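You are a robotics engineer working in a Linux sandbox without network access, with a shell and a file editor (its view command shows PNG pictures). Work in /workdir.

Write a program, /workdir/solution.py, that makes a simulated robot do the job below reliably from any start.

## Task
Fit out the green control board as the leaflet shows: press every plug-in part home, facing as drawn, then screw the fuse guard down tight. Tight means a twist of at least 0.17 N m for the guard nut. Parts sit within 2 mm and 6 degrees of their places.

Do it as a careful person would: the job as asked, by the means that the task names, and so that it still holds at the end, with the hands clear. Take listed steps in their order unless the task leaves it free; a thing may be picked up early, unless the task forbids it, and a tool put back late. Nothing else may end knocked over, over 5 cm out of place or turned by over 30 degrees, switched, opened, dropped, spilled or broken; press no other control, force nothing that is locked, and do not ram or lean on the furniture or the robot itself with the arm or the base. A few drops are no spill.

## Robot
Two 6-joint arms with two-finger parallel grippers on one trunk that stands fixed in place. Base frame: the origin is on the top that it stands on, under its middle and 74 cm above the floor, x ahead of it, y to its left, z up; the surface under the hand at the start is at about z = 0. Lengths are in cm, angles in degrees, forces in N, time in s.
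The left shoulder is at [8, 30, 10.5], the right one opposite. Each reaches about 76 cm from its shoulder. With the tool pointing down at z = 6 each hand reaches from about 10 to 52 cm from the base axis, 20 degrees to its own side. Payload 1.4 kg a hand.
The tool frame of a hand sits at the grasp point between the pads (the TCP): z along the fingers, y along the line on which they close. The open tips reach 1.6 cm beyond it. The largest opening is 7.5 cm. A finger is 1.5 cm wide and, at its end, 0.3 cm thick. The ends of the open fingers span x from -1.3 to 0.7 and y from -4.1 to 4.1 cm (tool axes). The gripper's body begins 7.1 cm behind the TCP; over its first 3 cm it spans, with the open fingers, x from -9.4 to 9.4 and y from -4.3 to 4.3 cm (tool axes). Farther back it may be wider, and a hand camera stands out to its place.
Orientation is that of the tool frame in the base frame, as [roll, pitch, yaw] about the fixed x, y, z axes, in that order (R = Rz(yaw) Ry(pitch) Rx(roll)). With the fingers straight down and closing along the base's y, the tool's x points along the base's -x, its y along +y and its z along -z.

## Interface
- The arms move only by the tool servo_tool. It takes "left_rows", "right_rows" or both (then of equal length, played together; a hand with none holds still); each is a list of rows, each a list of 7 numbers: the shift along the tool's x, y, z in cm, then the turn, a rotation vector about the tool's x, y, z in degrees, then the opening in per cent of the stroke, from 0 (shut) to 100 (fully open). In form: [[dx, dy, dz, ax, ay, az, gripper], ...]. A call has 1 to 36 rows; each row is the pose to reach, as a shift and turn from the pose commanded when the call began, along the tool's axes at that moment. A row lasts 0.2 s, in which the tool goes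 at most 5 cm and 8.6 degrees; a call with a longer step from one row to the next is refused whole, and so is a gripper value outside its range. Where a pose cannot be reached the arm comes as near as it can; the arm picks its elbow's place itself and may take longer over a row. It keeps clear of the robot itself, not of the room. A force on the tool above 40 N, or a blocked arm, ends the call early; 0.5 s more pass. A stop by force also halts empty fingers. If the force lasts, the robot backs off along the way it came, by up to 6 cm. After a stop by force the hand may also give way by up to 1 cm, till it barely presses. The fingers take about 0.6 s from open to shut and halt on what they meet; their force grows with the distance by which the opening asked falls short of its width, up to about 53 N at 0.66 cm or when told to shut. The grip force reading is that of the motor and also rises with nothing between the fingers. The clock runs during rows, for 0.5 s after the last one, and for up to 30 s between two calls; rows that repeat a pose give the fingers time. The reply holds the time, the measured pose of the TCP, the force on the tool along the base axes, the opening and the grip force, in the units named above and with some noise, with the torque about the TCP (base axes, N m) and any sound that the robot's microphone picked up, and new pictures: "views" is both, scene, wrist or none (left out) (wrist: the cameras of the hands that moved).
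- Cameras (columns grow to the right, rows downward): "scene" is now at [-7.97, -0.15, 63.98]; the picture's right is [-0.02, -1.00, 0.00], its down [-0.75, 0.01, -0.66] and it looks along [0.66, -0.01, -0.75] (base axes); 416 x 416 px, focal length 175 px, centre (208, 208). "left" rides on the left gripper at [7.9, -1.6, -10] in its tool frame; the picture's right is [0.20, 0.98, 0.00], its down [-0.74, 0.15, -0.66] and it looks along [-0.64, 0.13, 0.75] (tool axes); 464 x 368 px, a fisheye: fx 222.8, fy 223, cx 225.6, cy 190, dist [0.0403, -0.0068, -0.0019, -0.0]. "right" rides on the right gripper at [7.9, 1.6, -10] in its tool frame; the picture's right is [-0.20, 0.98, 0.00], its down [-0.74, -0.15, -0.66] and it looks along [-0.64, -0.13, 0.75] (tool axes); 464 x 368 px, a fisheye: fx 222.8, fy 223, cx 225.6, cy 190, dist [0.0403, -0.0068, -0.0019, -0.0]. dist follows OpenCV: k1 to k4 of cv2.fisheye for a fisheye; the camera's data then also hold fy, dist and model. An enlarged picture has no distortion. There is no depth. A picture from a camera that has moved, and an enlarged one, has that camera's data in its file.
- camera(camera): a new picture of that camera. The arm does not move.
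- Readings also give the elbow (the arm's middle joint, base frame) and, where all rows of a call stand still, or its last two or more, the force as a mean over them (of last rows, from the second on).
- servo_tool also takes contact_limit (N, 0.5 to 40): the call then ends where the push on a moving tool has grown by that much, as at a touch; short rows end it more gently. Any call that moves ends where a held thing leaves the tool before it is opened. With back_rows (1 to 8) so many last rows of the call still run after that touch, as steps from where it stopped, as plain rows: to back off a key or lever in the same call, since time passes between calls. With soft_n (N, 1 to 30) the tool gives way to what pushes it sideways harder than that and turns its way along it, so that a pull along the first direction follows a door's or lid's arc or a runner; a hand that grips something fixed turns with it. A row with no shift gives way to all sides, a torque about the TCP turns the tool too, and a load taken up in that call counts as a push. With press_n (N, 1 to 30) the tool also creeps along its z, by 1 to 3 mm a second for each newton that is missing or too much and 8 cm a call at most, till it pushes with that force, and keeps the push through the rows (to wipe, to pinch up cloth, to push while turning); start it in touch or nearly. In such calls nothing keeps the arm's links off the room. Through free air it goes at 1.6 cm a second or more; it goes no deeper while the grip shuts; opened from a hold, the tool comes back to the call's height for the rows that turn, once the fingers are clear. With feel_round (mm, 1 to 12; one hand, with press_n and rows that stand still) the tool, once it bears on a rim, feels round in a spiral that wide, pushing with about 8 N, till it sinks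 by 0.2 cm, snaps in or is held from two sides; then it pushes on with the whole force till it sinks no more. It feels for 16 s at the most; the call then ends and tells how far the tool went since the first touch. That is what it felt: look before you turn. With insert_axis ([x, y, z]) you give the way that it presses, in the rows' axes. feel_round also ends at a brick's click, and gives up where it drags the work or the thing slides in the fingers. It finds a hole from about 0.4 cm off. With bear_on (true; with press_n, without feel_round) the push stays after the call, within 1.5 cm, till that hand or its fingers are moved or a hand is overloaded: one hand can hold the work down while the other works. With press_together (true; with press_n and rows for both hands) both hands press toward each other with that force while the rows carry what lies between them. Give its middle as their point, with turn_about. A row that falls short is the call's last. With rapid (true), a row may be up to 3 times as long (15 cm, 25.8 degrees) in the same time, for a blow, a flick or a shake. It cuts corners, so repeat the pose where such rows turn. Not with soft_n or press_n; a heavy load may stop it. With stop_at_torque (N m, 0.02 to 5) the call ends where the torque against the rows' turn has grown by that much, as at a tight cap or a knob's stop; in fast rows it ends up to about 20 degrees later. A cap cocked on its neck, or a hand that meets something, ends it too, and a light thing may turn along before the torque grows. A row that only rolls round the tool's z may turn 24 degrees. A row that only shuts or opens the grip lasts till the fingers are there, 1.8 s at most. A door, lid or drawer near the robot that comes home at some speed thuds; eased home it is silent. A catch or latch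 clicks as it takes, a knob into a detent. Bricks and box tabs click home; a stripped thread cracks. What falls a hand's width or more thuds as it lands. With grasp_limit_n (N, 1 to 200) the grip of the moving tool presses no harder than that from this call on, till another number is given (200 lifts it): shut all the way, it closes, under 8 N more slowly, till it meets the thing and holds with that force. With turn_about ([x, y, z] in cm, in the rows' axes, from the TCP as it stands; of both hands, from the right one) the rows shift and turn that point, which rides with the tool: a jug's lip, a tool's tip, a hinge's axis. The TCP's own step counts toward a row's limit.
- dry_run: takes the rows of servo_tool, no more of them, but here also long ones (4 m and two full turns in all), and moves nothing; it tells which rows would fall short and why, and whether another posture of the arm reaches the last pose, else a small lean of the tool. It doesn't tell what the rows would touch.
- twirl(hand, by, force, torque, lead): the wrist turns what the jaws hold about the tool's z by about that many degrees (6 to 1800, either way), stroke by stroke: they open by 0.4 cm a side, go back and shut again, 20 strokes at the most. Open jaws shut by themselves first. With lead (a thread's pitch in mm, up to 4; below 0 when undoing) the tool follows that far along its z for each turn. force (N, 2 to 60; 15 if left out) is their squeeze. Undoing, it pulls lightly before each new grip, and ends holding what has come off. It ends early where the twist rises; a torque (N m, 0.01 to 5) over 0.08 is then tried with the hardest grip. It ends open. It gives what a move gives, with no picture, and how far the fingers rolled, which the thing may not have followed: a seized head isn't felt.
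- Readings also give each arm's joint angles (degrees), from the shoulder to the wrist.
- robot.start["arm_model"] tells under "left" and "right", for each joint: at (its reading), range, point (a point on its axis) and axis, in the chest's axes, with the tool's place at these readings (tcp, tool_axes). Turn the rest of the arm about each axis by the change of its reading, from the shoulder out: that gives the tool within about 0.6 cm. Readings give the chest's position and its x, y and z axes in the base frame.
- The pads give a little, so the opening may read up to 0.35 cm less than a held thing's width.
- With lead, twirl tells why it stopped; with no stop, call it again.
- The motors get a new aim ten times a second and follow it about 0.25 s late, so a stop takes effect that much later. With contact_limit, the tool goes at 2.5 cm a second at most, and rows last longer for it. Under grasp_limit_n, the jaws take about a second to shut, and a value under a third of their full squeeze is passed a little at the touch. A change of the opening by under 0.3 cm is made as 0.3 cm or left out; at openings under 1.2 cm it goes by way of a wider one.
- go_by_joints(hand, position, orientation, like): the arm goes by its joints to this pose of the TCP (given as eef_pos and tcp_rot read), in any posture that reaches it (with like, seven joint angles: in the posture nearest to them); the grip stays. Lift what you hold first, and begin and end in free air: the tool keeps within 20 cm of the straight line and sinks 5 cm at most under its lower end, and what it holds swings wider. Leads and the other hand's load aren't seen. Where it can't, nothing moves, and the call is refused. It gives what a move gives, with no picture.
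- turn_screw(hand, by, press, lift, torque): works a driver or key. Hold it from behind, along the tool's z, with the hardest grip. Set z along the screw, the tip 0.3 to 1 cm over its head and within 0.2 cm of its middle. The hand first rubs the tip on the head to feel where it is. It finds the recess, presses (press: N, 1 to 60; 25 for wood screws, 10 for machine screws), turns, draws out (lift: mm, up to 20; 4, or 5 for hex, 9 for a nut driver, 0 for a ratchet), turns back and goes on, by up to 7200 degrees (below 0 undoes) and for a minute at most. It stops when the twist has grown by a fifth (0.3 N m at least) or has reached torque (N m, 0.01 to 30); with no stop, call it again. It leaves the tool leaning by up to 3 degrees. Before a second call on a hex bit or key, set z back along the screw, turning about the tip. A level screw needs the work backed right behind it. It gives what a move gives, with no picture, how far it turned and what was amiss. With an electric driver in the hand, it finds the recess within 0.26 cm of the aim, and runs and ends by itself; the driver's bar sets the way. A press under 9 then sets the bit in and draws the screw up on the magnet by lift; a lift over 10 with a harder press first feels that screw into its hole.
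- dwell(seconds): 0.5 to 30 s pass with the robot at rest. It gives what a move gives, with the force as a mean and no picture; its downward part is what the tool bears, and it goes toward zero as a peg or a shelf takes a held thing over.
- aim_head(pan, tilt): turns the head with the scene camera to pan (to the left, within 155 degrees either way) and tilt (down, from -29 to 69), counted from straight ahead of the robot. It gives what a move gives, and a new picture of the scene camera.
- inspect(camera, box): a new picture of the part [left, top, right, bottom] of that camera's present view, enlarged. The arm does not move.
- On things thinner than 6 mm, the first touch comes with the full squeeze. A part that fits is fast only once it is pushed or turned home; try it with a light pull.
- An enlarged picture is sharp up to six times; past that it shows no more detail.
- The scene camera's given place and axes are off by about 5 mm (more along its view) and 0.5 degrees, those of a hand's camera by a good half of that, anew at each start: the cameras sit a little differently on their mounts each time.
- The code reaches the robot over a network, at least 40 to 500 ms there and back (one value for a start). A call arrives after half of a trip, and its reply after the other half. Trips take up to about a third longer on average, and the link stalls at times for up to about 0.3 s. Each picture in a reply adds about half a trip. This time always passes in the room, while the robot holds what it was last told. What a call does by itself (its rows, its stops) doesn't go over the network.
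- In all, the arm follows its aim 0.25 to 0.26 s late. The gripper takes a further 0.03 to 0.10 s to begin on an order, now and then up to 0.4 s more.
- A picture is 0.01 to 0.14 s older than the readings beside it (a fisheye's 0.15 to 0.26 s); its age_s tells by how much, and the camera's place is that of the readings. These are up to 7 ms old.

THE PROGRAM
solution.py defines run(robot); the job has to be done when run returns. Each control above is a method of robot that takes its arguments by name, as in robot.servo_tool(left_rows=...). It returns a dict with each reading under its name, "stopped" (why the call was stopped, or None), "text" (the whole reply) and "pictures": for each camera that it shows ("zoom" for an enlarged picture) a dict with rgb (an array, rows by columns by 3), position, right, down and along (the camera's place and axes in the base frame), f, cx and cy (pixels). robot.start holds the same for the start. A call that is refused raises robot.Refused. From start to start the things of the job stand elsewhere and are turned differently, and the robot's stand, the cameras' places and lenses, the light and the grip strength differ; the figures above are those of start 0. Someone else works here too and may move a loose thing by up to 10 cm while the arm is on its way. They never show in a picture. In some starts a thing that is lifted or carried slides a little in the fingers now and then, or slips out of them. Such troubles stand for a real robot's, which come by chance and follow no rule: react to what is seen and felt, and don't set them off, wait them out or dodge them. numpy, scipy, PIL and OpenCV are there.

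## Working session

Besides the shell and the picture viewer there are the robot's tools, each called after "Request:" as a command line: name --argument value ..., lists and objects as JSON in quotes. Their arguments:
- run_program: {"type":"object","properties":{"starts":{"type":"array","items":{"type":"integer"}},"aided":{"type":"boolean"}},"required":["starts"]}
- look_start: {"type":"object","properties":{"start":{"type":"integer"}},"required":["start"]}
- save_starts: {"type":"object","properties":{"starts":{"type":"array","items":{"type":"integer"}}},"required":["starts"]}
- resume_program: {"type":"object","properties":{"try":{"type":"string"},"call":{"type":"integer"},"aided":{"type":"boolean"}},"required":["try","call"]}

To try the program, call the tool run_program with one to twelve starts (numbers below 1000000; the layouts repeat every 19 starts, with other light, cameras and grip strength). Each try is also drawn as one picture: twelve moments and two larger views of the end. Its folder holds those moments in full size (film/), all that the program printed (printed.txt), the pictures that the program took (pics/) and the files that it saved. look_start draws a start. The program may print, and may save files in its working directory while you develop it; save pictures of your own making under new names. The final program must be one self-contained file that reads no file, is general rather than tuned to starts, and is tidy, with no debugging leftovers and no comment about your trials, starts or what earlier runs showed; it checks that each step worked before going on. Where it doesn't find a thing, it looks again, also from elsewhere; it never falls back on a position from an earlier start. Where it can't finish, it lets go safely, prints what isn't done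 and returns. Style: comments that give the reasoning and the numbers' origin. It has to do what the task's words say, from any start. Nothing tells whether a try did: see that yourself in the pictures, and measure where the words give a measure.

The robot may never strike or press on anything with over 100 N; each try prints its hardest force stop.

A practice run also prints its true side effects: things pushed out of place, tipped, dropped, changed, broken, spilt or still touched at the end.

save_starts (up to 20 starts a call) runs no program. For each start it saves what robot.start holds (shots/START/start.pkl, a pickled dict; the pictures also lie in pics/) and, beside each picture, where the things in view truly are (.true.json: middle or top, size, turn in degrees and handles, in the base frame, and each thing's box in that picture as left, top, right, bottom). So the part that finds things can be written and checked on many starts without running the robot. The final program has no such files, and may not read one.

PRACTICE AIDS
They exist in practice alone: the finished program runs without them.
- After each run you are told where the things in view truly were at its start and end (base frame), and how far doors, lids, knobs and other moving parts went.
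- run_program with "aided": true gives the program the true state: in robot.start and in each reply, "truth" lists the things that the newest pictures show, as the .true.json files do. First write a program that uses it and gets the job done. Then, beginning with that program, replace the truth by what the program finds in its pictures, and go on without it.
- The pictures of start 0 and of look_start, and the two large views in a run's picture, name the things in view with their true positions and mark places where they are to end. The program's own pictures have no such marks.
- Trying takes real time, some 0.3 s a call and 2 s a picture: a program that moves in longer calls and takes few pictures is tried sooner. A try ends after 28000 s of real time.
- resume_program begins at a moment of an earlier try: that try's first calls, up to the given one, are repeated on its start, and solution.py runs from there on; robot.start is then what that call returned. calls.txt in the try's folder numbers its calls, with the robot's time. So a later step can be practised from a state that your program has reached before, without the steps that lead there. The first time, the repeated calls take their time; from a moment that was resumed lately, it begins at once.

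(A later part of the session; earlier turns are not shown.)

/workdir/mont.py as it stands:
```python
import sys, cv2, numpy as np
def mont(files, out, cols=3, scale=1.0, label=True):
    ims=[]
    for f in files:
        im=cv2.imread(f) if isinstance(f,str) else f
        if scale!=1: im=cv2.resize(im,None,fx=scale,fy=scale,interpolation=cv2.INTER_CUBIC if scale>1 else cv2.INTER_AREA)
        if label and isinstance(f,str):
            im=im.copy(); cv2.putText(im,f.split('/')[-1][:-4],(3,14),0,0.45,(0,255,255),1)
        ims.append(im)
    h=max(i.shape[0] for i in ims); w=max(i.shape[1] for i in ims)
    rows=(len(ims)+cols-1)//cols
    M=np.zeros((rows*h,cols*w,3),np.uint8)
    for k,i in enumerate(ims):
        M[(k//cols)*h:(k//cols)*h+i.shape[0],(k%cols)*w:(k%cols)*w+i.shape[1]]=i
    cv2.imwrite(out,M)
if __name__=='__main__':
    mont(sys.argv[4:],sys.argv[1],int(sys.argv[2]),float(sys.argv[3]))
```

Request:
run_program --starts '[1,2,3,4,5,6]' --aided true

```text
start 1: the program ran to its end; ended at 12 s after 6 calls; force stops 0; side effects: none; picture: runs/004_start1/film.png
truly, at the start (base frame, cm): white standoff middle [25.5, -52.3, 1.7], turned 65.0 degrees; fuse guard middle [39.2, -37.8, 2.3], turned -95.0 degrees; yellow fuse middle [41.4, -7.9, 0.5], turned 122.0 degrees; green fuse middle [22.0, 2.6, 1.9], turned 107.0 degrees; orange fuse middle [17.0, 0.9, 1.1], turned 180.0 degrees; blue fuse middle [17.6, -4.3, 1.4], turned -180.0 degrees; driver module middle [15.9, 6.6, 1.4], turned -62.0 degrees; driver module middle [46.6, 16.0, 1.4], turned -54.0 degrees; driver module middle [44.3, 27.6, 1.4], turned -32.0 degrees; cube relay middle [46.6, 9.0, 1.4], turned -141.0 degrees; cube relay middle [14.1, 14.6, 1.7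], turned 91.0 degrees; processor module middle [13.8, 23.7, 1.1], turned 117.0 degrees; radio module middle [47.1, 25.0, 1.1], turned -116.0 degrees; arming plug middle [12.9, -5.9, 0.7], turned -76.0 degrees; guard nut middle [16.4, -21.2, 0.8], turned 109.0 degrees; guard nut middle [31.0, -22.3, 1.0], turned 151.0 degrees
truly, at the end (base frame, cm): white standoff middle [25.5, -52.3, 1.7], turned 65.0 degrees; fuse guard middle [39.2, -37.8, 2.3], turned -95.0 degrees; yellow fuse middle [41.4, -7.9, 0.5], turned 122.0 degrees; green fuse middle [22.0, 2.6, 1.9], turned 107.0 degrees; orange fuse middle [17.0, 0.9, 1.1], turned 180.0 degrees; blue fuse middle [17.6, -4.3, 1.4], turned -180.0 degrees; driver module middle [15.9, 6.6, 1.4], turned -62.0 degrees; driver module middle [46.6, 16.0, 1.4], turned -54.0 degrees; driver module middle [44.3, 27.6, 1.4], turned -32.0 degrees; cube relay middle [46.6, 9.0, 1.4], turned -141.0 degrees; cube relay middle [14.1, 14.6, 1.7], turned 91.0 degrees; processor module middle [13.8, 23.7, 1.1], turned 117.0 degrees; radio module middle [47.1, 25.0, 1.1], turned -116.0 degrees; arming plug middle [12.9, -5.9, 0.7], turned -76.0 degrees; guard nut middle [16.4, -21.2, 0.8], turned 109.0 degrees; guard nut middle [31.0, -22.3, 1.0], turned 151.0 degrees
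, 'left_finger_force', 'left_joint angles', 'left_elbow', 'left hand out of reach, approached as far as the arm can', 'right_eef_pos', 'right_tcp_rot', 'right_wrist_force', 'right_moment', 'right_gripper_width', 'right_finger_force', 'right_joint angles', 'right_elbow', "left joints allow a turn about the tool's z of", 'chest position', 'chest axes', 'head pan, tilt', 'truth', 'pictures'])
[{'name': 'white standoff', 'centre': [25.5, -52.3, 1.7], 'size': [1.3, 1.3, 3.4], 'yaw': 65.0, 'tilt': 0, 'foot_top_z': [0.0, 3.4]}, {'name': 'fuse guard', 'centre': [39.2, -37.8, 2.3], 'size': [20.0, 4.2, 0.4], 'yaw': -95.0, 'tilt': 0, 'foot_top_z': [2.1, 2.5]}, {'name': 'yellow fuse', 'centre': [41.4, -7.9, 0.5], 'size': [0.9, 2.9, 2.9], 'yaw': 122.0, 'tilt': 90, 'foot_top_z': [0.0, 0.9]}, {'name': 'green fuse', 'centre': [22.0, 2.6, 1.9], 'size': [0.9, 2.9, 2.9], 'yaw': 107.0, 'tilt': 90, 'foot_top_z': [1.4, 2.3]}, {'name': 'orange fuse', 'centre': [17.0, 0.9, 1.1], 'size': [0.9, 2.9, 2.9], 'yaw': 180.0, 'tilt': 78, 'foot_top_z': [-0.2, 2.4]}, {'name': 'blue fuse', 'centre': [17.6, -4.3, 1.4], 'size': [0.9, 2.9, 2.9], 'yaw': -180.0, 'tilt': 113, 'foot_top_z': [0.0, 2.8]}, {'name': 'driver module', 'centre': [15.9, 6.6, 1.4], 'size': [2.0, 2.6, 2.7], 'yaw': -62.0, 'tilt': 180, 'foot_top_z': [0.0, 2.7]}, {'name': 'driver module', 'centre': [46.6, 16.0, 1.4], 'size': [2.0, 2.6, 2.7], 'yaw': -54.0, 'tilt': 180, 'foot_top_z': [0.0, 2.7]}, {'name': 'driver module', 'centre': [44.3, 27.6, 1.4], 'size': [2.0, 2.6, 2.7], 'yaw': -32.0, 'tilt': 180, 'foot_top_z': [0.0, 2.7]}, {'name': 'cube relay', 'centre': [46.6, 9.0, 1.4], 'size': [2.8, 2.8, 3.3], 'yaw': -141.0, 'tilt': 90, 'foot_top_z': [0.0, 2.8]}, {'name': 'cube relay', 'centre': [14.1, 14.6, 1.7], 'size': [2.8, 2.8, 3.3], 'yaw': 91.0,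 'tilt': 180, 'foot_top_z': [0.0, 3.3]}, {'name': 'processor module', 'centre': [13.8, 23.7, 1.1], 'size': [5.7, 2.2, 2.2], 'yaw': 117.0, 'tilt': 0, 'foot_top_z': [0.0, 2.2]}, {'name': 'radio module', 'centre': [47.1, 25.0, 1.1], 'size': [3.4, 2.2, 3.8], 'yaw': -116.0, 'tilt': 90, 'foot_top_z': [0.0, 2.2]}, {'name': 'arming plug', 'centre': [12.9, -5.9, 0.7], 'size': [2.6, 1.4, 3.5], 'yaw': -76.0, 'tilt': 90, 'foot_top_z': [0.0, 1.4]}, {'name': 'guard nut', 'centre': [16.4, -21.2, 0.8], 'size': [2.3, 2.3, 1.5], 'yaw': 109.0, 'tilt': 0, 'foot_top_z': [0.0, 1.5]}, {'name': 'guard nut', 'centre': [31.0, -22.3, 1.0], 'size': [2.3, 2.3, 1.5], 'yaw': 151.0, 'tilt': 48, 'foot_top_z': [-0.7, 2.7]}]

start 2: the program ran to its end; ended at 12 s after 6 calls; force stops 0; side effects: none; picture: runs/004_start2/film.png
truly, at the start (base frame, cm): white standoff middle [41.9, -12.8, 1.7], turned -21.0 degrees; white standoff middle [39.9, -35.7, 1.7], turned -35.0 degrees; fuse guard middle [25.8, -49.7, 2.3], turned -110.0 degrees; yellow fuse middle [47.1, 18.1, 0.5], turned 20.0 degrees; green fuse middle [30.3, -4.0, 0.5], turned 67.0 degrees; orange fuse middle [39.9, -29.5, 0.5], turned -2.0 degrees; blue fuse middle [29.0, -11.8, 2.5], turned 102.0 degrees; driver module middle [41.5, -3.8, 1.4], turned 42.0 degrees; driver module middle [32.4, 21.2, 1.4], turned -146.0 degrees; driver module middle [37.4, -10.1, 1.0], turned -154.0 degrees; cube relay middle [39.8, 7.3, 3.0], turned -131.0 degrees; cube relay middle [13.9, 12.6, 1.7], turned 24.0 degrees; processor module middle [16.5, 19.3, 1.1], turned -90.0 degrees; radio module middle [42.7, -18.7, 1.1], turned 150.0 degrees; arming plug middle [15.7, -24.9, 0.7], turned -45.0 degrees; guard nut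 middle [36.2, -23.3, 0.8], turned 89.0 degrees
truly, at the end (base frame, cm): white standoff middle [41.9, -12.8, 1.7], turned -21.0 degrees; white standoff middle [39.9, -35.7, 1.7], turned -35.0 degrees; fuse guard middle [25.8, -49.7, 2.3], turned -110.0 degrees; yellow fuse middle [47.1, 18.1, 0.5], turned 20.0 degrees; green fuse middle [30.3, -4.0, 0.5], turned 67.0 degrees; orange fuse middle [39.9, -29.5, 0.5], turned -2.0 degrees; blue fuse middle [29.0, -11.8, 2.5], turned 102.0 degrees; driver module middle [41.5, -3.8, 1.4], turned 42.0 degrees; driver module middle [32.4, 21.2, 1.4], turned -146.0 degrees; driver module middle [37.4, -10.1, 1.0], turned -154.0 degrees; cube relay middle [39.8, 7.3, 3.0], turned -131.0 degrees; cube relay middle [13.9, 12.6, 1.7], turned 24.0 degrees; processor module middle [16.5, 19.3, 1.1], turned -90.0 degrees; radio module middle [42.7, -18.7, 1.1], turned 150.0 degrees; arming plug middle [15.7, -24.9, 0.7], turned -45.0 degrees; guard nut middle [36.2, -23.3, 0.8], turned 89.0 degrees
left_finger_force', 'left_joint angles', 'left_elbow', 'left hand out of reach, approached as far as the arm can', 'right_eef_pos', 'right_tcp_rot', 'right_wrist_force', 'right_moment', 'right_gripper_width', 'right_finger_force', 'right_joint angles', 'right_elbow', "left joints allow a turn about the tool's z of", 'chest position', 'chest axes', 'head pan, tilt', 'truth', 'pictures'])
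[{'name': 'white standoff', 'centre': [41.9, -12.8, 1.7], 'size': [1.3, 1.3, 3.4], 'yaw': -21.0, 'tilt': 0, 'foot_top_z': [0.0, 3.4]}, {'name': 'white standoff', 'centre': [39.9, -35.7, 1.7], 'size': [1.3, 1.3, 3.4], 'yaw': -35.0, 'tilt': 0, 'foot_top_z': [0.0, 3.4]}, {'name': 'fuse guard', 'centre': [25.8, -49.7, 2.3], 'size': [20.0, 4.2, 0.4], 'yaw': -110.0, 'tilt': 0, 'foot_top_z': [2.1, 2.5]}, {'name': 'yellow fuse', 'centre': [47.1, 18.1, 0.5], 'size': [0.9, 2.9, 2.9], 'yaw': 20.0, 'tilt': 90, 'foot_top_z': [0.0, 0.9]}, {'name': 'green fuse', 'centre': [30.3, -4.0, 0.5], 'size': [0.9, 2.9, 2.9], 'yaw': 67.0, 'tilt': 90, 'foot_top_z': [0.0, 0.9]}, {'name': 'orange fuse', 'centre': [39.9, -29.5, 0.5], 'size': [0.9, 2.9, 2.9], 'yaw': -2.0, 'tilt': 90, 'foot_top_z': [0.0, 0.9]}, {'name': 'blue fuse', 'centre': [29.0, -11.8, 2.5], 'size': [0.9, 2.9, 2.9], 'yaw': 102.0, 'tilt': 90, 'foot_top_z': [1.4, 3.5]}, {'name': 'driver module', 'centre': [41.5, -3.8, 1.4], 'size': [2.0, 2.6, 2.7], 'yaw': 42.0, 'tilt': 180, 'foot_top_z': [0.0, 2.7]}, {'name': 'driver module', 'centre': [32.4, 21.2, 1.4], 'size': [2.0, 2.6, 2.7], 'yaw': -146.0, 'tilt': 180, 'foot_top_z': [0.0, 2.7]}, {'name': 'driver module', 'centre': [37.4, -10.1, 1.0], 'size': [2.0, 2.6, 2.7], 'yaw': -154.0, 'tilt': 98, 'foot_top_z': [-0.2, 2.2]}, {'name': 'cube relay', 'centre': [39.8, 7.3, 3.0], 'size': [2.8, 2.8, 3.3], 'yaw': -131.0, 'tilt': 0, 'foot_top_z': [1.3, 4.6]}, {'name': 'cube relay', 'centre': [13.9, 12.6, 1.7], 'size': [2.8, 2.8, 3.3], 'yaw': 24.0, 'tilt': 0, 'foot_top_z': [0.0, 3.3]}, {'name': 'processor module', 'centre': [16.5, 19.3, 1.1], 'size': [5.7, 2.2, 2.2], 'yaw': -90.0, 'tilt': 0, 'foot_top_z': [0.0, 2.2]}, {'name': 'radio module', 'centre': [42.7, -18.7, 1.1], 'size': [3.4, 2.2, 3.8], 'yaw':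 150.0, 'tilt': 90, 'foot_top_z': [0.0, 2.2]}, {'name': 'arming plug', 'centre': [15.7, -24.9, 0.7], 'size': [2.6, 1.4, 3.5], 'yaw': -45.0, 'tilt': 90, 'foot_top_z': [0.0, 1.4]}, {'name': 'guard nut', 'centre': [36.2, -23.3, 0.8], 'size': [2.3, 2.3, 1.5], 'yaw': 89.0, 'tilt': 4, 'foot_top_z': [0.0, 1.6]}]

start 3: the program ran to its end; ended at 11 s after 6 calls; force stops 0; side effects: none; picture: runs/004_start3/film.png
truly, at the start (base frame, cm): white standoff middle [43.1, 15.6, 1.7], turned 72.0 degrees; white standoff middle [35.7, -32.6, 1.7], turned -44.0 degrees; fuse guard middle [36.6, -20.4, 2.3], turned -90.0 degrees; yellow fuse middle [58.3, 31.8, 0.5], turned -55.0 degrees; green fuse middle [29.9, 25.4, 1.6], turned -54.0 degrees; orange fuse middle [46.3, -1.4, 0.5], turned 13.0 degrees; blue fuse middle [38.3, 17.2, 1.9], turned 103.0 degrees; driver module middle [52.4, 15.9, 1.4], turned 53.0 degrees; driver module middle [47.5, 22.3, 1.4], turned 48.0 degrees; driver module middle [22.2, 37.0, 1.4], turned 79.0 degrees; cube relay middle [30.0, 21.0, 1.8], turned 55.0 degrees; cube relay middle [21.7, 24.5, 1.4], turned -63.0 degrees; processor module middle [24.4, 21.2, 1.1], turned 164.0 degrees; radio module middle [50.5, 8.4, 1.1], turned -140.0 degrees; arming plug middle [39.8, 35.4, 1.8], turned 74.0 degrees; guard nut middle [42.7, -24.6, 0.8], turned 124.0 degrees
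truly, at the end (base frame, cm): white standoff middle [43.1, 15.6, 1.7], turned 72.0 degrees; white standoff middle [35.7, -32.6, 1.7], turned -44.0 degrees; fuse guard middle [36.6, -20.4, 2.3], turned -90.0 degrees; yellow fuse middle [58.3, 31.8, 0.5], turned -55.0 degrees; green fuse middle [29.9, 25.4, 1.6], turned -54.0 degrees; orange fuse middle [46.3, -1.4, 0.5], turned 13.0 degrees; blue fuse middle [38.3, 17.2, 1.9], turned 103.0 degrees; driver module middle [52.4, 15.9, 1.4], turned 53.0 degrees; driver module middle [47.5, 22.3, 1.4], turned 48.0 degrees; driver module middle [22.2, 37.0, 1.4], turned 79.0 degrees; cube relay middle [30.0, 21.0, 1.8], turned 55.0 degrees; cube relay middle [21.7, 24.5, 1.4], turned -63.0 degrees; processor module middle [24.4, 21.2, 1.1], turned 164.0 degrees; radio module middle [50.5, 8.4, 1.1], turned -140.0 degrees; arming plug middle [39.8, 35.4, 1.8], turned 74.0 degrees; guard nut middle [42.7, -24.6, 0.8], turned 124.0 degrees
dth', 'left_finger_force', 'left_joint angles', 'left_elbow', 'left hand out of reach, approached as far as the arm can', 'right_eef_pos', 'right_tcp_rot', 'right_wrist_force', 'right_moment', 'right_gripper_width', 'right_finger_force', 'right_joint angles', 'right_elbow', "left joints allow a turn about the tool's z of", 'chest position', 'chest axes', 'head pan, tilt', 'truth', 'pictures'])
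[{'name': 'white standoff', 'centre': [43.1, 15.6, 1.7], 'size': [1.3, 1.3, 3.4], 'yaw': 72.0, 'tilt': 0, 'foot_top_z': [0.0, 3.4]}, {'name': 'white standoff', 'centre': [35.7, -32.6, 1.7], 'size': [1.3, 1.3, 3.4], 'yaw': -44.0, 'tilt': 0, 'foot_top_z': [0.0, 3.4]}, {'name': 'fuse guard', 'centre': [36.6, -20.4, 2.3], 'size': [20.0, 4.2, 0.4], 'yaw': -90.0, 'tilt': 0, 'foot_top_z': [2.1, 2.5]}, {'name': 'yellow fuse', 'centre': [58.3, 31.8, 0.5], 'size': [0.9, 2.9, 2.9], 'yaw': -55.0, 'tilt': 90, 'foot_top_z': [0.0, 0.9]}, {'name': 'green fuse', 'centre': [29.9, 25.4, 1.6], 'size': [0.9, 2.9, 2.9], 'yaw': -54.0, 'tilt': 90, 'foot_top_z': [1.1, 2.0]}, {'name': 'orange fuse', 'centre': [46.3, -1.4, 0.5], 'size': [0.9, 2.9, 2.9], 'yaw': 13.0, 'tilt': 90, 'foot_top_z': [0.0, 0.9]}, {'name': 'blue fuse', 'centre': [38.3, 17.2, 1.9], 'size': [0.9, 2.9, 2.9], 'yaw': 103.0, 'tilt': 90, 'foot_top_z': [1.4, 2.3]}, {'name': 'driver module', 'centre': [52.4, 15.9, 1.4], 'size': [2.0, 2.6, 2.7], 'yaw': 53.0, 'tilt': 180, 'foot_top_z': [0.0, 2.7]}, {'name': 'driver module', 'centre': [47.5, 22.3, 1.4], 'size': [2.0, 2.6, 2.7], 'yaw': 48.0, 'tilt': 180, 'foot_top_z': [0.0, 2.7]}, {'name': 'driver module', 'centre': [22.2, 37.0, 1.4], 'size': [2.0, 2.6, 2.7], 'yaw': 79.0, 'tilt': 180, 'foot_top_z': [0.0, 2.7]}, {'name': 'cube relay', 'centre': [30.0, 21.0, 1.8], 'size': [2.8, 2.8, 3.3], 'yaw': 55.0, 'tilt': 23, 'foot_top_z': [-0.5, 4.1]}, {'name': 'cube relay', 'centre': [21.7, 24.5, 1.4], 'size': [2.8, 2.8, 3.3], 'yaw': -63.0, 'tilt': 90, 'foot_top_z': [0.0, 2.8]}, {'name': 'processor module', 'centre': [24.4, 21.2, 1.1], 'size': [5.7, 2.2, 2.2], 'yaw': 164.0, 'tilt': 0, 'foot_top_z': [0.0, 2.2]}, {'name': 'radio module', 'centre': [50.5, 8.4, 1.1], 'size': [3.4, 2.2, 3.8], 'yaw': -140.0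, 'tilt': 90, 'foot_top_z': [0.0, 2.2]}, {'name': 'arming plug', 'centre': [39.8, 35.4, 1.8], 'size': [2.6, 1.4, 3.5], 'yaw': 74.0, 'tilt': 90, 'foot_top_z': [1.1, 2.5]}, {'name': 'guard nut', 'centre': [42.7, -24.6, 0.8], 'size': [2.3, 2.3, 1.5], 'yaw': 124.0, 'tilt': 0, 'foot_top_z': [0.0, 1.5]}]

start 4: the program ran to its end; ended at 14 s after 6 calls; force stops 0; side effects: none; picture: runs/004_start4/film.png
truly, at the start (base frame, cm): white standoff middle [43.3, -11.9, 1.7], turned 168.0 degrees; fuse guard middle [34.5, -25.9, 2.3], turned -100.0 degrees; yellow fuse middle [39.2, 29.4, 1.6], turned 90.0 degrees; green fuse middle [19.2, 18.1, 0.5], turned -169.0 degrees; orange fuse middle [20.0, -3.9, 0.5], turned 101.0 degrees; blue fuse middle [21.0, 2.7, 0.5], turned -87.0 degrees; driver module middle [19.8, 25.9, 1.4], turned 28.0 degrees; driver module middle [37.1, 16.6, 2.4], turned -29.0 degrees; driver module middle [45.9, 7.8, 1.4], turned 41.0 degrees; cube relay middle [34.5, 35.7, 2.8], turned -168.0 degrees; cube relay middle [23.8, 45.5, 1.7], turned 166.0 degrees; processor module middle [50.5, 38.1, 1.1], turned 68.0 degrees; radio module middle [28.1, 1.7, 3.3], turned -167.0 degrees; arming plug middle [45.4, -0.8, 0.7], turned -96.0 degrees; guard nut middle [21.0, -35.7, 0.8], turned -70.0 degrees; guard nut middle [43.0, -6.8, 0.8], turned -112.0 degrees
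truly, at the end (base frame, cm): white standoff middle [43.3, -11.9, 1.7], turned 168.0 degrees; fuse guard middle [34.5, -25.9, 2.3], turned -100.0 degrees; yellow fuse middle [39.2, 29.4, 1.6], turned 90.0 degrees; green fuse middle [19.2, 18.1, 0.5], turned -169.0 degrees; orange fuse middle [20.0, -3.9, 0.5], turned 101.0 degrees; blue fuse middle [21.0, 2.7, 0.5], turned -87.0 degrees; driver module middle [19.8, 25.9, 1.4], turned 28.0 degrees; driver module middle [37.1, 16.6, 2.4], turned -29.0 degrees; driver module middle [45.9, 7.8, 1.4], turned 41.0 degrees; cube relay middle [34.5, 35.7, 2.8], turned -168.0 degrees; cube relay middle [23.8, 45.5, 1.7], turned 166.0 degrees; processor module middle [50.5, 38.1, 1.1], turned 68.0 degrees; radio module middle [28.1, 1.7, 3.3], turned -167.0 degrees; arming plug middle [45.4, -0.8, 0.7], turned -96.0 degrees; guard nut middle [21.0, -35.7, 0.8], turned -70.0 degrees; guard nut middle [43.0, -6.8, 0.8], turned -112.0 degrees
er_width', 'left_finger_force', 'left_joint angles', 'left_elbow', 'left hand out of reach, approached as far as the arm can', 'right_eef_pos', 'right_tcp_rot', 'right_wrist_force', 'right_moment', 'right_gripper_width', 'right_finger_force', 'right_joint angles', 'right_elbow', "left joints allow a turn about the tool's z of", 'chest position', 'chest axes', 'head pan, tilt', 'truth', 'pictures'])
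[{'name': 'white standoff', 'centre': [43.3, -11.9, 1.7], 'size': [1.3, 1.3, 3.4], 'yaw': 168.0, 'tilt': 0, 'foot_top_z': [0.0, 3.4]}, {'name': 'fuse guard', 'centre': [34.5, -25.9, 2.3], 'size': [20.0, 4.2, 0.4], 'yaw': -100.0, 'tilt': 0, 'foot_top_z': [2.1, 2.5]}, {'name': 'yellow fuse', 'centre': [39.2, 29.4, 1.6], 'size': [0.9, 2.9, 2.9], 'yaw': 90.0, 'tilt': 90, 'foot_top_z': [1.1, 2.0]}, {'name': 'green fuse', 'centre': [19.2, 18.1, 0.5], 'size': [0.9, 2.9, 2.9], 'yaw': -169.0, 'tilt': 90, 'foot_top_z': [0.0, 0.9]}, {'name': 'orange fuse', 'centre': [20.0, -3.9, 0.5], 'size': [0.9, 2.9, 2.9], 'yaw': 101.0, 'tilt': 90, 'foot_top_z': [0.0, 0.9]}, {'name': 'blue fuse', 'centre': [21.0, 2.7, 0.5], 'size': [0.9, 2.9, 2.9], 'yaw': -87.0, 'tilt': 90, 'foot_top_z': [0.0, 0.9]}, {'name': 'driver module', 'centre': [19.8, 25.9, 1.4], 'size': [2.0, 2.6, 2.7], 'yaw': 28.0, 'tilt': 180, 'foot_top_z': [0.0, 2.7]}, {'name': 'driver module', 'centre': [37.1, 16.6, 2.4], 'size': [2.0, 2.6, 2.7], 'yaw': -29.0, 'tilt': 93, 'foot_top_z': [1.3, 3.5]}, {'name': 'driver module', 'centre': [45.9, 7.8, 1.4], 'size': [2.0, 2.6, 2.7], 'yaw': 41.0, 'tilt': 180, 'foot_top_z': [0.0, 2.7]}, {'name': 'cube relay', 'centre': [34.5, 35.7, 2.8], 'size': [2.8, 2.8, 3.3], 'yaw': -168.0, 'tilt': 6, 'foot_top_z': [1.0, 4.7]}, {'name': 'cube relay', 'centre': [23.8, 45.5, 1.7], 'size': [2.8, 2.8, 3.3], 'yaw': 166.0, 'tilt': 0, 'foot_top_z': [0.0, 3.3]}, {'name': 'processor module', 'centre': [50.5, 38.1, 1.1], 'size': [5.7, 2.2, 2.2], 'yaw': 68.0, 'tilt': 0, 'foot_top_z': [0.0, 2.2]}, {'name': 'radio module', 'centre': [28.1, 1.7, 3.3], 'size': [3.4, 2.2, 3.8], 'yaw': -167.0, 'tilt': 0, 'foot_top_z': [1.4, 5.2]}, {'name': 'arming plug', 'centre': [45.4, -0.8, 0.7], 'size': [2.6, 1.4, 3.5], 'yaw': -96.0,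 'tilt': 90, 'foot_top_z': [0.0, 1.4]}, {'name': 'guard nut', 'centre': [21.0, -35.7, 0.8], 'size': [2.3, 2.3, 1.5], 'yaw': -70.0, 'tilt': 0, 'foot_top_z': [0.0, 1.5]}, {'name': 'guard nut', 'centre': [43.0, -6.8, 0.8], 'size': [2.3, 2.3, 1.5], 'yaw': -112.0, 'tilt': 0, 'foot_top_z': [0.0, 1.5]}]

start 5: the program ran to its end; ended at 11 s after 6 calls; force stops 0; side effects: none; picture: runs/004_start5/film.png
truly, at the start (base frame, cm): white standoff middle [22.6, -32.4, 1.7], turned -104.0 degrees; fuse guard middle [34.2, -38.2, 2.3], turned -94.0 degrees; yellow fuse middle [48.3, -12.3, 0.5], turned -82.0 degrees; green fuse middle [31.7, 20.7, 1.8], turned 160.0 degrees; orange fuse middle [42.2, 14.6, 1.6], turned -128.0 degrees; blue fuse middle [17.7, 11.2, 0.5], turned -82.0 degrees; driver module middle [16.9, -2.2, 1.4], turned -146.0 degrees; driver module middle [31.2, 7.4, 1.3], turned -3.0 degrees; driver module middle [34.6, -12.0, 2.4], turned 6.0 degrees; cube relay middle [43.3, -1.9, 1.7], turned 54.0 degrees; cube relay middle [48.3, 4.5, 1.7], turned -177.0 degrees; processor module middle [21.8, -8.5, 1.8], turned 21.0 degrees; radio module middle [52.6, 27.8, 1.1], turned 50.0 degrees; arming plug middle [17.3, 18.4, 0.7], turned -20.0 degrees; guard nut middle [44.0, -42.0, 0.8], turned -164.0 degrees; guard nut middle [26.8, -25.4, 0.8], turned 17.0 degrees
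truly, at the end (base frame, cm): white standoff middle [22.6, -32.4, 1.7], turned -104.0 degrees; fuse guard middle [34.2, -38.2, 2.3], turned -94.0 degrees; yellow fuse middle [48.3, -12.3, 0.5], turned -82.0 degrees; green fuse middle [31.7, 20.7, 1.8], turned 160.0 degrees; orange fuse middle [42.2, 14.6, 1.6], turned -128.0 degrees; blue fuse middle [17.7, 11.2, 0.5], turned -82.0 degrees; driver module middle [16.9, -2.2, 1.4], turned -146.0 degrees; driver module middle [31.2, 7.4, 1.3], turned -3.0 degrees; driver module middle [34.6, -12.0, 2.4], turned 6.0 degrees; cube relay middle [43.3, -1.9, 1.7], turned 54.0 degrees; cube relay middle [48.3, 4.5, 1.7], turned -177.0 degrees; processor module middle [21.8, -8.5, 1.8], turned 21.0 degrees; radio module middle [52.6, 27.8, 1.1], turned 50.0 degrees; arming plug middle [17.3, 18.4, 0.7], turned -20.0 degrees; guard nut middle [44.0, -42.0, 0.8], turned -164.0 degrees; guard nut middle [26.8, -25.4, 0.8], turned 17.0 degrees
dth', 'left_finger_force', 'left_joint angles', 'left_elbow', 'left hand out of reach, approached as far as the arm can', 'right_eef_pos', 'right_tcp_rot', 'right_wrist_force', 'right_moment', 'right_gripper_width', 'right_finger_force', 'right_joint angles', 'right_elbow', "left joints allow a turn about the tool's z of", 'chest position', 'chest axes', 'head pan, tilt', 'truth', 'pictures'])
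[{'name': 'white standoff', 'centre': [22.6, -32.4, 1.7], 'size': [1.3, 1.3, 3.4], 'yaw': -104.0, 'tilt': 0, 'foot_top_z': [0.0, 3.4]}, {'name': 'fuse guard', 'centre': [34.2, -38.2, 2.3], 'size': [20.0, 4.2, 0.4], 'yaw': -94.0, 'tilt': 0, 'foot_top_z': [2.1, 2.5]}, {'name': 'yellow fuse', 'centre': [48.3, -12.3, 0.5], 'size': [0.9, 2.9, 2.9], 'yaw': -82.0, 'tilt': 90, 'foot_top_z': [0.0, 0.9]}, {'name': 'green fuse', 'centre': [31.7, 20.7, 1.8], 'size': [0.9, 2.9, 2.9], 'yaw': 160.0, 'tilt': 61, 'foot_top_z': [0.7, 3.0]}, {'name': 'orange fuse', 'centre': [42.2, 14.6, 1.6], 'size': [0.9, 2.9, 2.9], 'yaw': -128.0, 'tilt': 90, 'foot_top_z': [1.1, 2.0]}, {'name': 'blue fuse', 'centre': [17.7, 11.2, 0.5], 'size': [0.9, 2.9, 2.9], 'yaw': -82.0, 'tilt': 90, 'foot_top_z': [0.0, 0.9]}, {'name': 'driver module', 'centre': [16.9, -2.2, 1.4], 'size': [2.0, 2.6, 2.7], 'yaw': -146.0, 'tilt': 180, 'foot_top_z': [0.0, 2.7]}, {'name': 'driver module', 'centre': [31.2, 7.4, 1.3], 'size': [2.0, 2.6, 2.7], 'yaw': -3.0, 'tilt': 128, 'foot_top_z': [-0.6, 3.2]}, {'name': 'driver module', 'centre': [34.6, -12.0, 2.4], 'size': [2.0, 2.6, 2.7], 'yaw': 6.0, 'tilt': 98, 'foot_top_z': [1.2, 3.6]}, {'name': 'cube relay', 'centre': [43.3, -1.9, 1.7], 'size': [2.8, 2.8, 3.3], 'yaw': 54.0, 'tilt': 0, 'foot_top_z': [0.0, 3.3]}, {'name': 'cube relay', 'centre': [48.3, 4.5, 1.7], 'size': [2.8, 2.8, 3.3], 'yaw': -177.0, 'tilt': 0, 'foot_top_z': [0.0, 3.3]}, {'name': 'processor module', 'centre': [21.8, -8.5, 1.8], 'size': [5.7, 2.2, 2.2], 'yaw': 21.0, 'tilt': 28, 'foot_top_z': [-0.5, 4.2]}, {'name': 'radio module', 'centre': [52.6, 27.8, 1.1], 'size': [3.4, 2.2, 3.8], 'yaw': 50.0, 'tilt': 90, 'foot_top_z': [0.0, 2.2]}, {'name': 'arming plug', 'centre': [17.3, 18.4, 0.7], 'size': [2.6, 1.4, 3.5], 'yaw': -20.0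, 'tilt': 90, 'foot_top_z': [0.0, 1.4]}, {'name': 'guard nut', 'centre': [44.0, -42.0, 0.8], 'size': [2.3, 2.3, 1.5], 'yaw': -164.0, 'tilt': 0, 'foot_top_z': [0.0, 1.5]}, {'name': 'guard nut', 'centre': [26.8, -25.4, 0.8], 'size': [2.3, 2.3, 1.5], 'yaw': 17.0, 'tilt': 0, 'foot_top_z': [0.0, 1.5]}]

start 6: the program ran to its end; ended at 15 s after 6 calls; force stops 0; side effects: none; picture: runs/004_start6/film.png
truly, at the start (base frame, cm): white standoff middle [44.1, -24.4, 1.7], turned 121.0 degrees; white standoff middle [13.2, -54.0, 2.8], turned -42.0 degrees; fuse guard middle [22.2, -47.0, 2.3], turned -94.0 degrees; yellow fuse middle [43.5, -7.7, 0.5], turned 139.0 degrees; green fuse middle [17.5, 10.8, 0.5], turned -168.0 degrees; orange fuse middle [36.1, -30.7, 0.6], turned 0.0 degrees; blue fuse middle [24.3, -1.5, 1.6], turned -95.0 degrees; driver module middle [25.8, -6.0, 1.6], turned -7.0 degrees; driver module middle [44.5, 7.4, 1.4], turned -80.0 degrees; driver module middle [38.3, -16.6, 1.4], turned -103.0 degrees; cube relay middle [41.9, 20.5, 1.7], turned -25.0 degrees; cube relay middle [17.5, 5.7, 1.7], turned -76.0 degrees; processor module middle [31.9, 19.8, 1.1], turned 22.0 degrees; radio module middle [44.5, -15.8, 1.1], turned 72.0 degrees; arming plug middle [31.2, 8.7, 3.2], turned -7.0 degrees; guard nut middle [30.8, -30.4, 1.5], turned 145.0 degrees
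truly, at the end (base frame, cm): white standoff middle [44.1, -24.4, 1.7], turned 121.0 degrees; white standoff middle [13.2, -54.0, 2.8], turned -42.0 degrees; fuse guard middle [22.2, -47.0, 2.3], turned -94.0 degrees; yellow fuse middle [43.5, -7.7, 0.5], turned 139.0 degrees; green fuse middle [17.5, 10.8, 0.5], turned -168.0 degrees; orange fuse middle [36.1, -30.7, 0.6], turned 0.0 degrees; blue fuse middle [24.3, -1.5, 1.6], turned -95.0 degrees; driver module middle [25.8, -6.0, 1.6], turned -7.0 degrees; driver module middle [44.5, 7.4, 1.4], turned -80.0 degrees; driver module middle [38.3, -16.6, 1.4], turned -103.0 degrees; cube relay middle [41.9, 20.5, 1.7], turned -25.0 degrees; cube relay middle [17.5, 5.7, 1.7], turned -76.0 degrees; processor module middle [31.9, 19.8, 1.1], turned 22.0 degrees; radio module middle [44.5, -15.8, 1.1], turned 72.0 degrees; arming plug middle [31.2, 8.7, 3.2], turned -7.0 degrees; guard nut middle [30.8, -30.4, 1.5], turned 145.0 degrees
dth', 'left_finger_force', 'left_joint angles', 'left_elbow', 'left hand out of reach, approached as far as the arm can', 'right_eef_pos', 'right_tcp_rot', 'right_wrist_force', 'right_moment', 'right_gripper_width', 'right_finger_force', 'right_joint angles', 'right_elbow', "left joints allow a turn about the tool's z of", 'chest position', 'chest axes', 'head pan, tilt', 'truth', 'pictures'])
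[{'name': 'white standoff', 'centre': [44.1, -24.4, 1.7], 'size': [1.3, 1.3, 3.4], 'yaw': 121.0, 'tilt': 0, 'foot_top_z': [0.0, 3.4]}, {'name': 'white standoff', 'centre': [13.2, -54.0, 2.8], 'size': [1.3, 1.3, 3.4], 'yaw': -42.0, 'tilt': 0, 'foot_top_z': [1.1, 4.5]}, {'name': 'fuse guard', 'centre': [22.2, -47.0, 2.3], 'size': [20.0, 4.2, 0.4], 'yaw': -94.0, 'tilt': 0, 'foot_top_z': [2.1, 2.5]}, {'name': 'yellow fuse', 'centre': [43.5, -7.7, 0.5], 'size': [0.9, 2.9, 2.9], 'yaw': 139.0, 'tilt': 90, 'foot_top_z': [0.0, 0.9]}, {'name': 'green fuse', 'centre': [17.5, 10.8, 0.5], 'size': [0.9, 2.9, 2.9], 'yaw': -168.0, 'tilt': 90, 'foot_top_z': [0.0, 0.9]}, {'name': 'orange fuse', 'centre': [36.1, -30.7, 0.6], 'size': [0.9, 2.9, 2.9], 'yaw': 0.0, 'tilt': 95, 'foot_top_z': [0.0, 1.2]}, {'name': 'blue fuse', 'centre': [24.3, -1.5, 1.6], 'size': [0.9, 2.9, 2.9], 'yaw': -95.0, 'tilt': 90, 'foot_top_z': [1.1, 2.0]}, {'name': 'driver module', 'centre': [25.8, -6.0, 1.6], 'size': [2.0, 2.6, 2.7], 'yaw': -7.0, 'tilt': 98, 'foot_top_z': [0.4, 2.8]}, {'name': 'driver module', 'centre': [44.5, 7.4, 1.4], 'size': [2.0, 2.6, 2.7], 'yaw': -80.0, 'tilt': 180, 'foot_top_z': [0.0, 2.7]}, {'name': 'driver module', 'centre': [38.3, -16.6, 1.4], 'size': [2.0, 2.6, 2.7], 'yaw': -103.0, 'tilt': 180, 'foot_top_z': [0.0, 2.7]}, {'name': 'cube relay', 'centre': [41.9, 20.5, 1.7], 'size': [2.8, 2.8, 3.3], 'yaw': -25.0, 'tilt': 0, 'foot_top_z': [0.0, 3.3]}, {'name': 'cube relay', 'centre': [17.5, 5.7, 1.7], 'size': [2.8, 2.8, 3.3], 'yaw': -76.0, 'tilt': 0, 'foot_top_z': [0.0, 3.3]}, {'name': 'processor module', 'centre': [31.9, 19.8, 1.1], 'size': [5.7, 2.2, 2.2], 'yaw': 22.0, 'tilt': 0, 'foot_top_z': [0.0, 2.2]}, {'name': 'radio module', 'centre': [44.5, -15.8, 1.1], 'size': [3.4, 2.2, 3.8], 'yaw': 72.0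, 'tilt': 90, 'foot_top_z': [0.0, 2.2]}, {'name': 'arming plug', 'centre': [31.2, 8.7, 3.2], 'size': [2.6, 1.4, 3.5], 'yaw': -7.0, 'tilt': 0, 'foot_top_z': [1.4, 5.0]}, {'name': 'guard nut', 'centre': [30.8, -30.4, 1.5], 'size': [2.3, 2.3, 1.5], 'yaw': 145.0, 'tilt': 13, 'foot_top_z': [0.4, 2.6]}]
```

```bash
cd /workdir; ls runs
```

```text
002_start1
003_start0
004_start1
004_start2
004_start3
004_start4
004_start5
004_start6
```

```bash
cd /workdir; for i in 1 2 3 4 5 6; do echo == $i; grep -E '^[0-9/]' runs/004_start$i/printed.txt | cut -c1-100; done; sed -n 1,25p runs/004_start1/printed.txt | cut -c1-300; ls runs/004_start1/pics; L=""; for i in 1 2 3; do L="$L runs/004_start$i/pics/002_zoom.png runs/004_start$i/pics/003_zoom.png runs/004_start$i/pics/004_zoom.png"; done; python3 mont.py tmp/a.png 3 1.3 $L
```

```text
== 1
/workdir/runs/004_start1 2 1798160089.060632
2.1912615299224854 clock: 1.3
3.237531900405884
3.847750186920166
4.619781970977783
9.397806644439697
13.702290058135986
== 2
/workdir/runs/004_start2 2 1798160120.1553202
2.0668270587921143 clock: 1.4
3.072984218597412
3.8603131771087646
4.571497678756714
9.113410711288452
12.413707494735718
== 3
/workdir/runs/004_start3 2 1798160120.8774173
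1.8607327938079834 clock: 1.1
2.615405321121216
3.2715139389038086
3.8138225078582764
8.232410669326782
12.407015323638916
== 4
/workdir/runs/004_start4 2 1798160090.6517882
1.7239196300506592 clock: 1.3
3.1151766777038574
4.276591062545776
5.157941102981567
9.899411678314209
14.311842918395996
== 5
/workdir/runs/004_start5 2 1798160091.830602
1.5904974937438965 clock: 1.1
2.3501169681549072
2.991356372833252
3.4827449321746826
7.698249101638794
12.110975742340088
== 6
/workdir/runs/004_start6 2 1798160090.5081885
2.3623030185699463 clock: 1.6
3.706019163131714
4.719220161437988
5.617405891418457
10.71393370628357
15.96951150894165
/workdir/runs/004_start1 2 1798160089.060632
2.1912615299224854 clock: 1.3
left_eef_pos: [40.01, 29.17, 11.53]
left_tcp_rot: [-179.0, 0.2, -179.8]
left_wrist_force: [-0.5, 0.0, -0.4]
left_moment: [-0.01, 0.0, -0.01]
left_gripper_width: 7.51
left_finger_force: 0.0
left_joint angles: [0.8, 24.9, 0.0, 76.3, 78.5, 89.0, 1.0]
left_elbow: [19.09, 29.81, 34.38]
right_eef_pos: [40.04, -29.31, 12.22]
right_tcp_rot: [179.0, -0.3, 179.7]
right_wrist_force: [0.7, -0.7, 0.0]
right_moment: [0.02, 0.0, 0.01]
right_gripper_width: 7.51
right_finger_force: 0.1
right_joint angles: [0.6, 25.6, 0.0, 73.8, 80.8, 89.0, 0.9]
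right_elbow: [19.41, -29.91, 34.29]
chest position: [-0.02, -0.02, 10.49]
chest axes: [[1.0, 0.0, 0.0], [0.0, 1.0, 0.0], [0.0, 0.0, 1.0]]
head pan, tilt: [0.1, 58.0]
3.237531900405884
3.847750186920166
4.619781970977783
9.397806644439697
000_left.json
000_left.png
000_right.json
000_right.png
000_scene.json
000_scene.png
001_scene.json
001_scene.png
002_zoom.json
002_zoom.png
003_zoom.json
003_zoom.png
004_zoom.json
004_zoom.png
```

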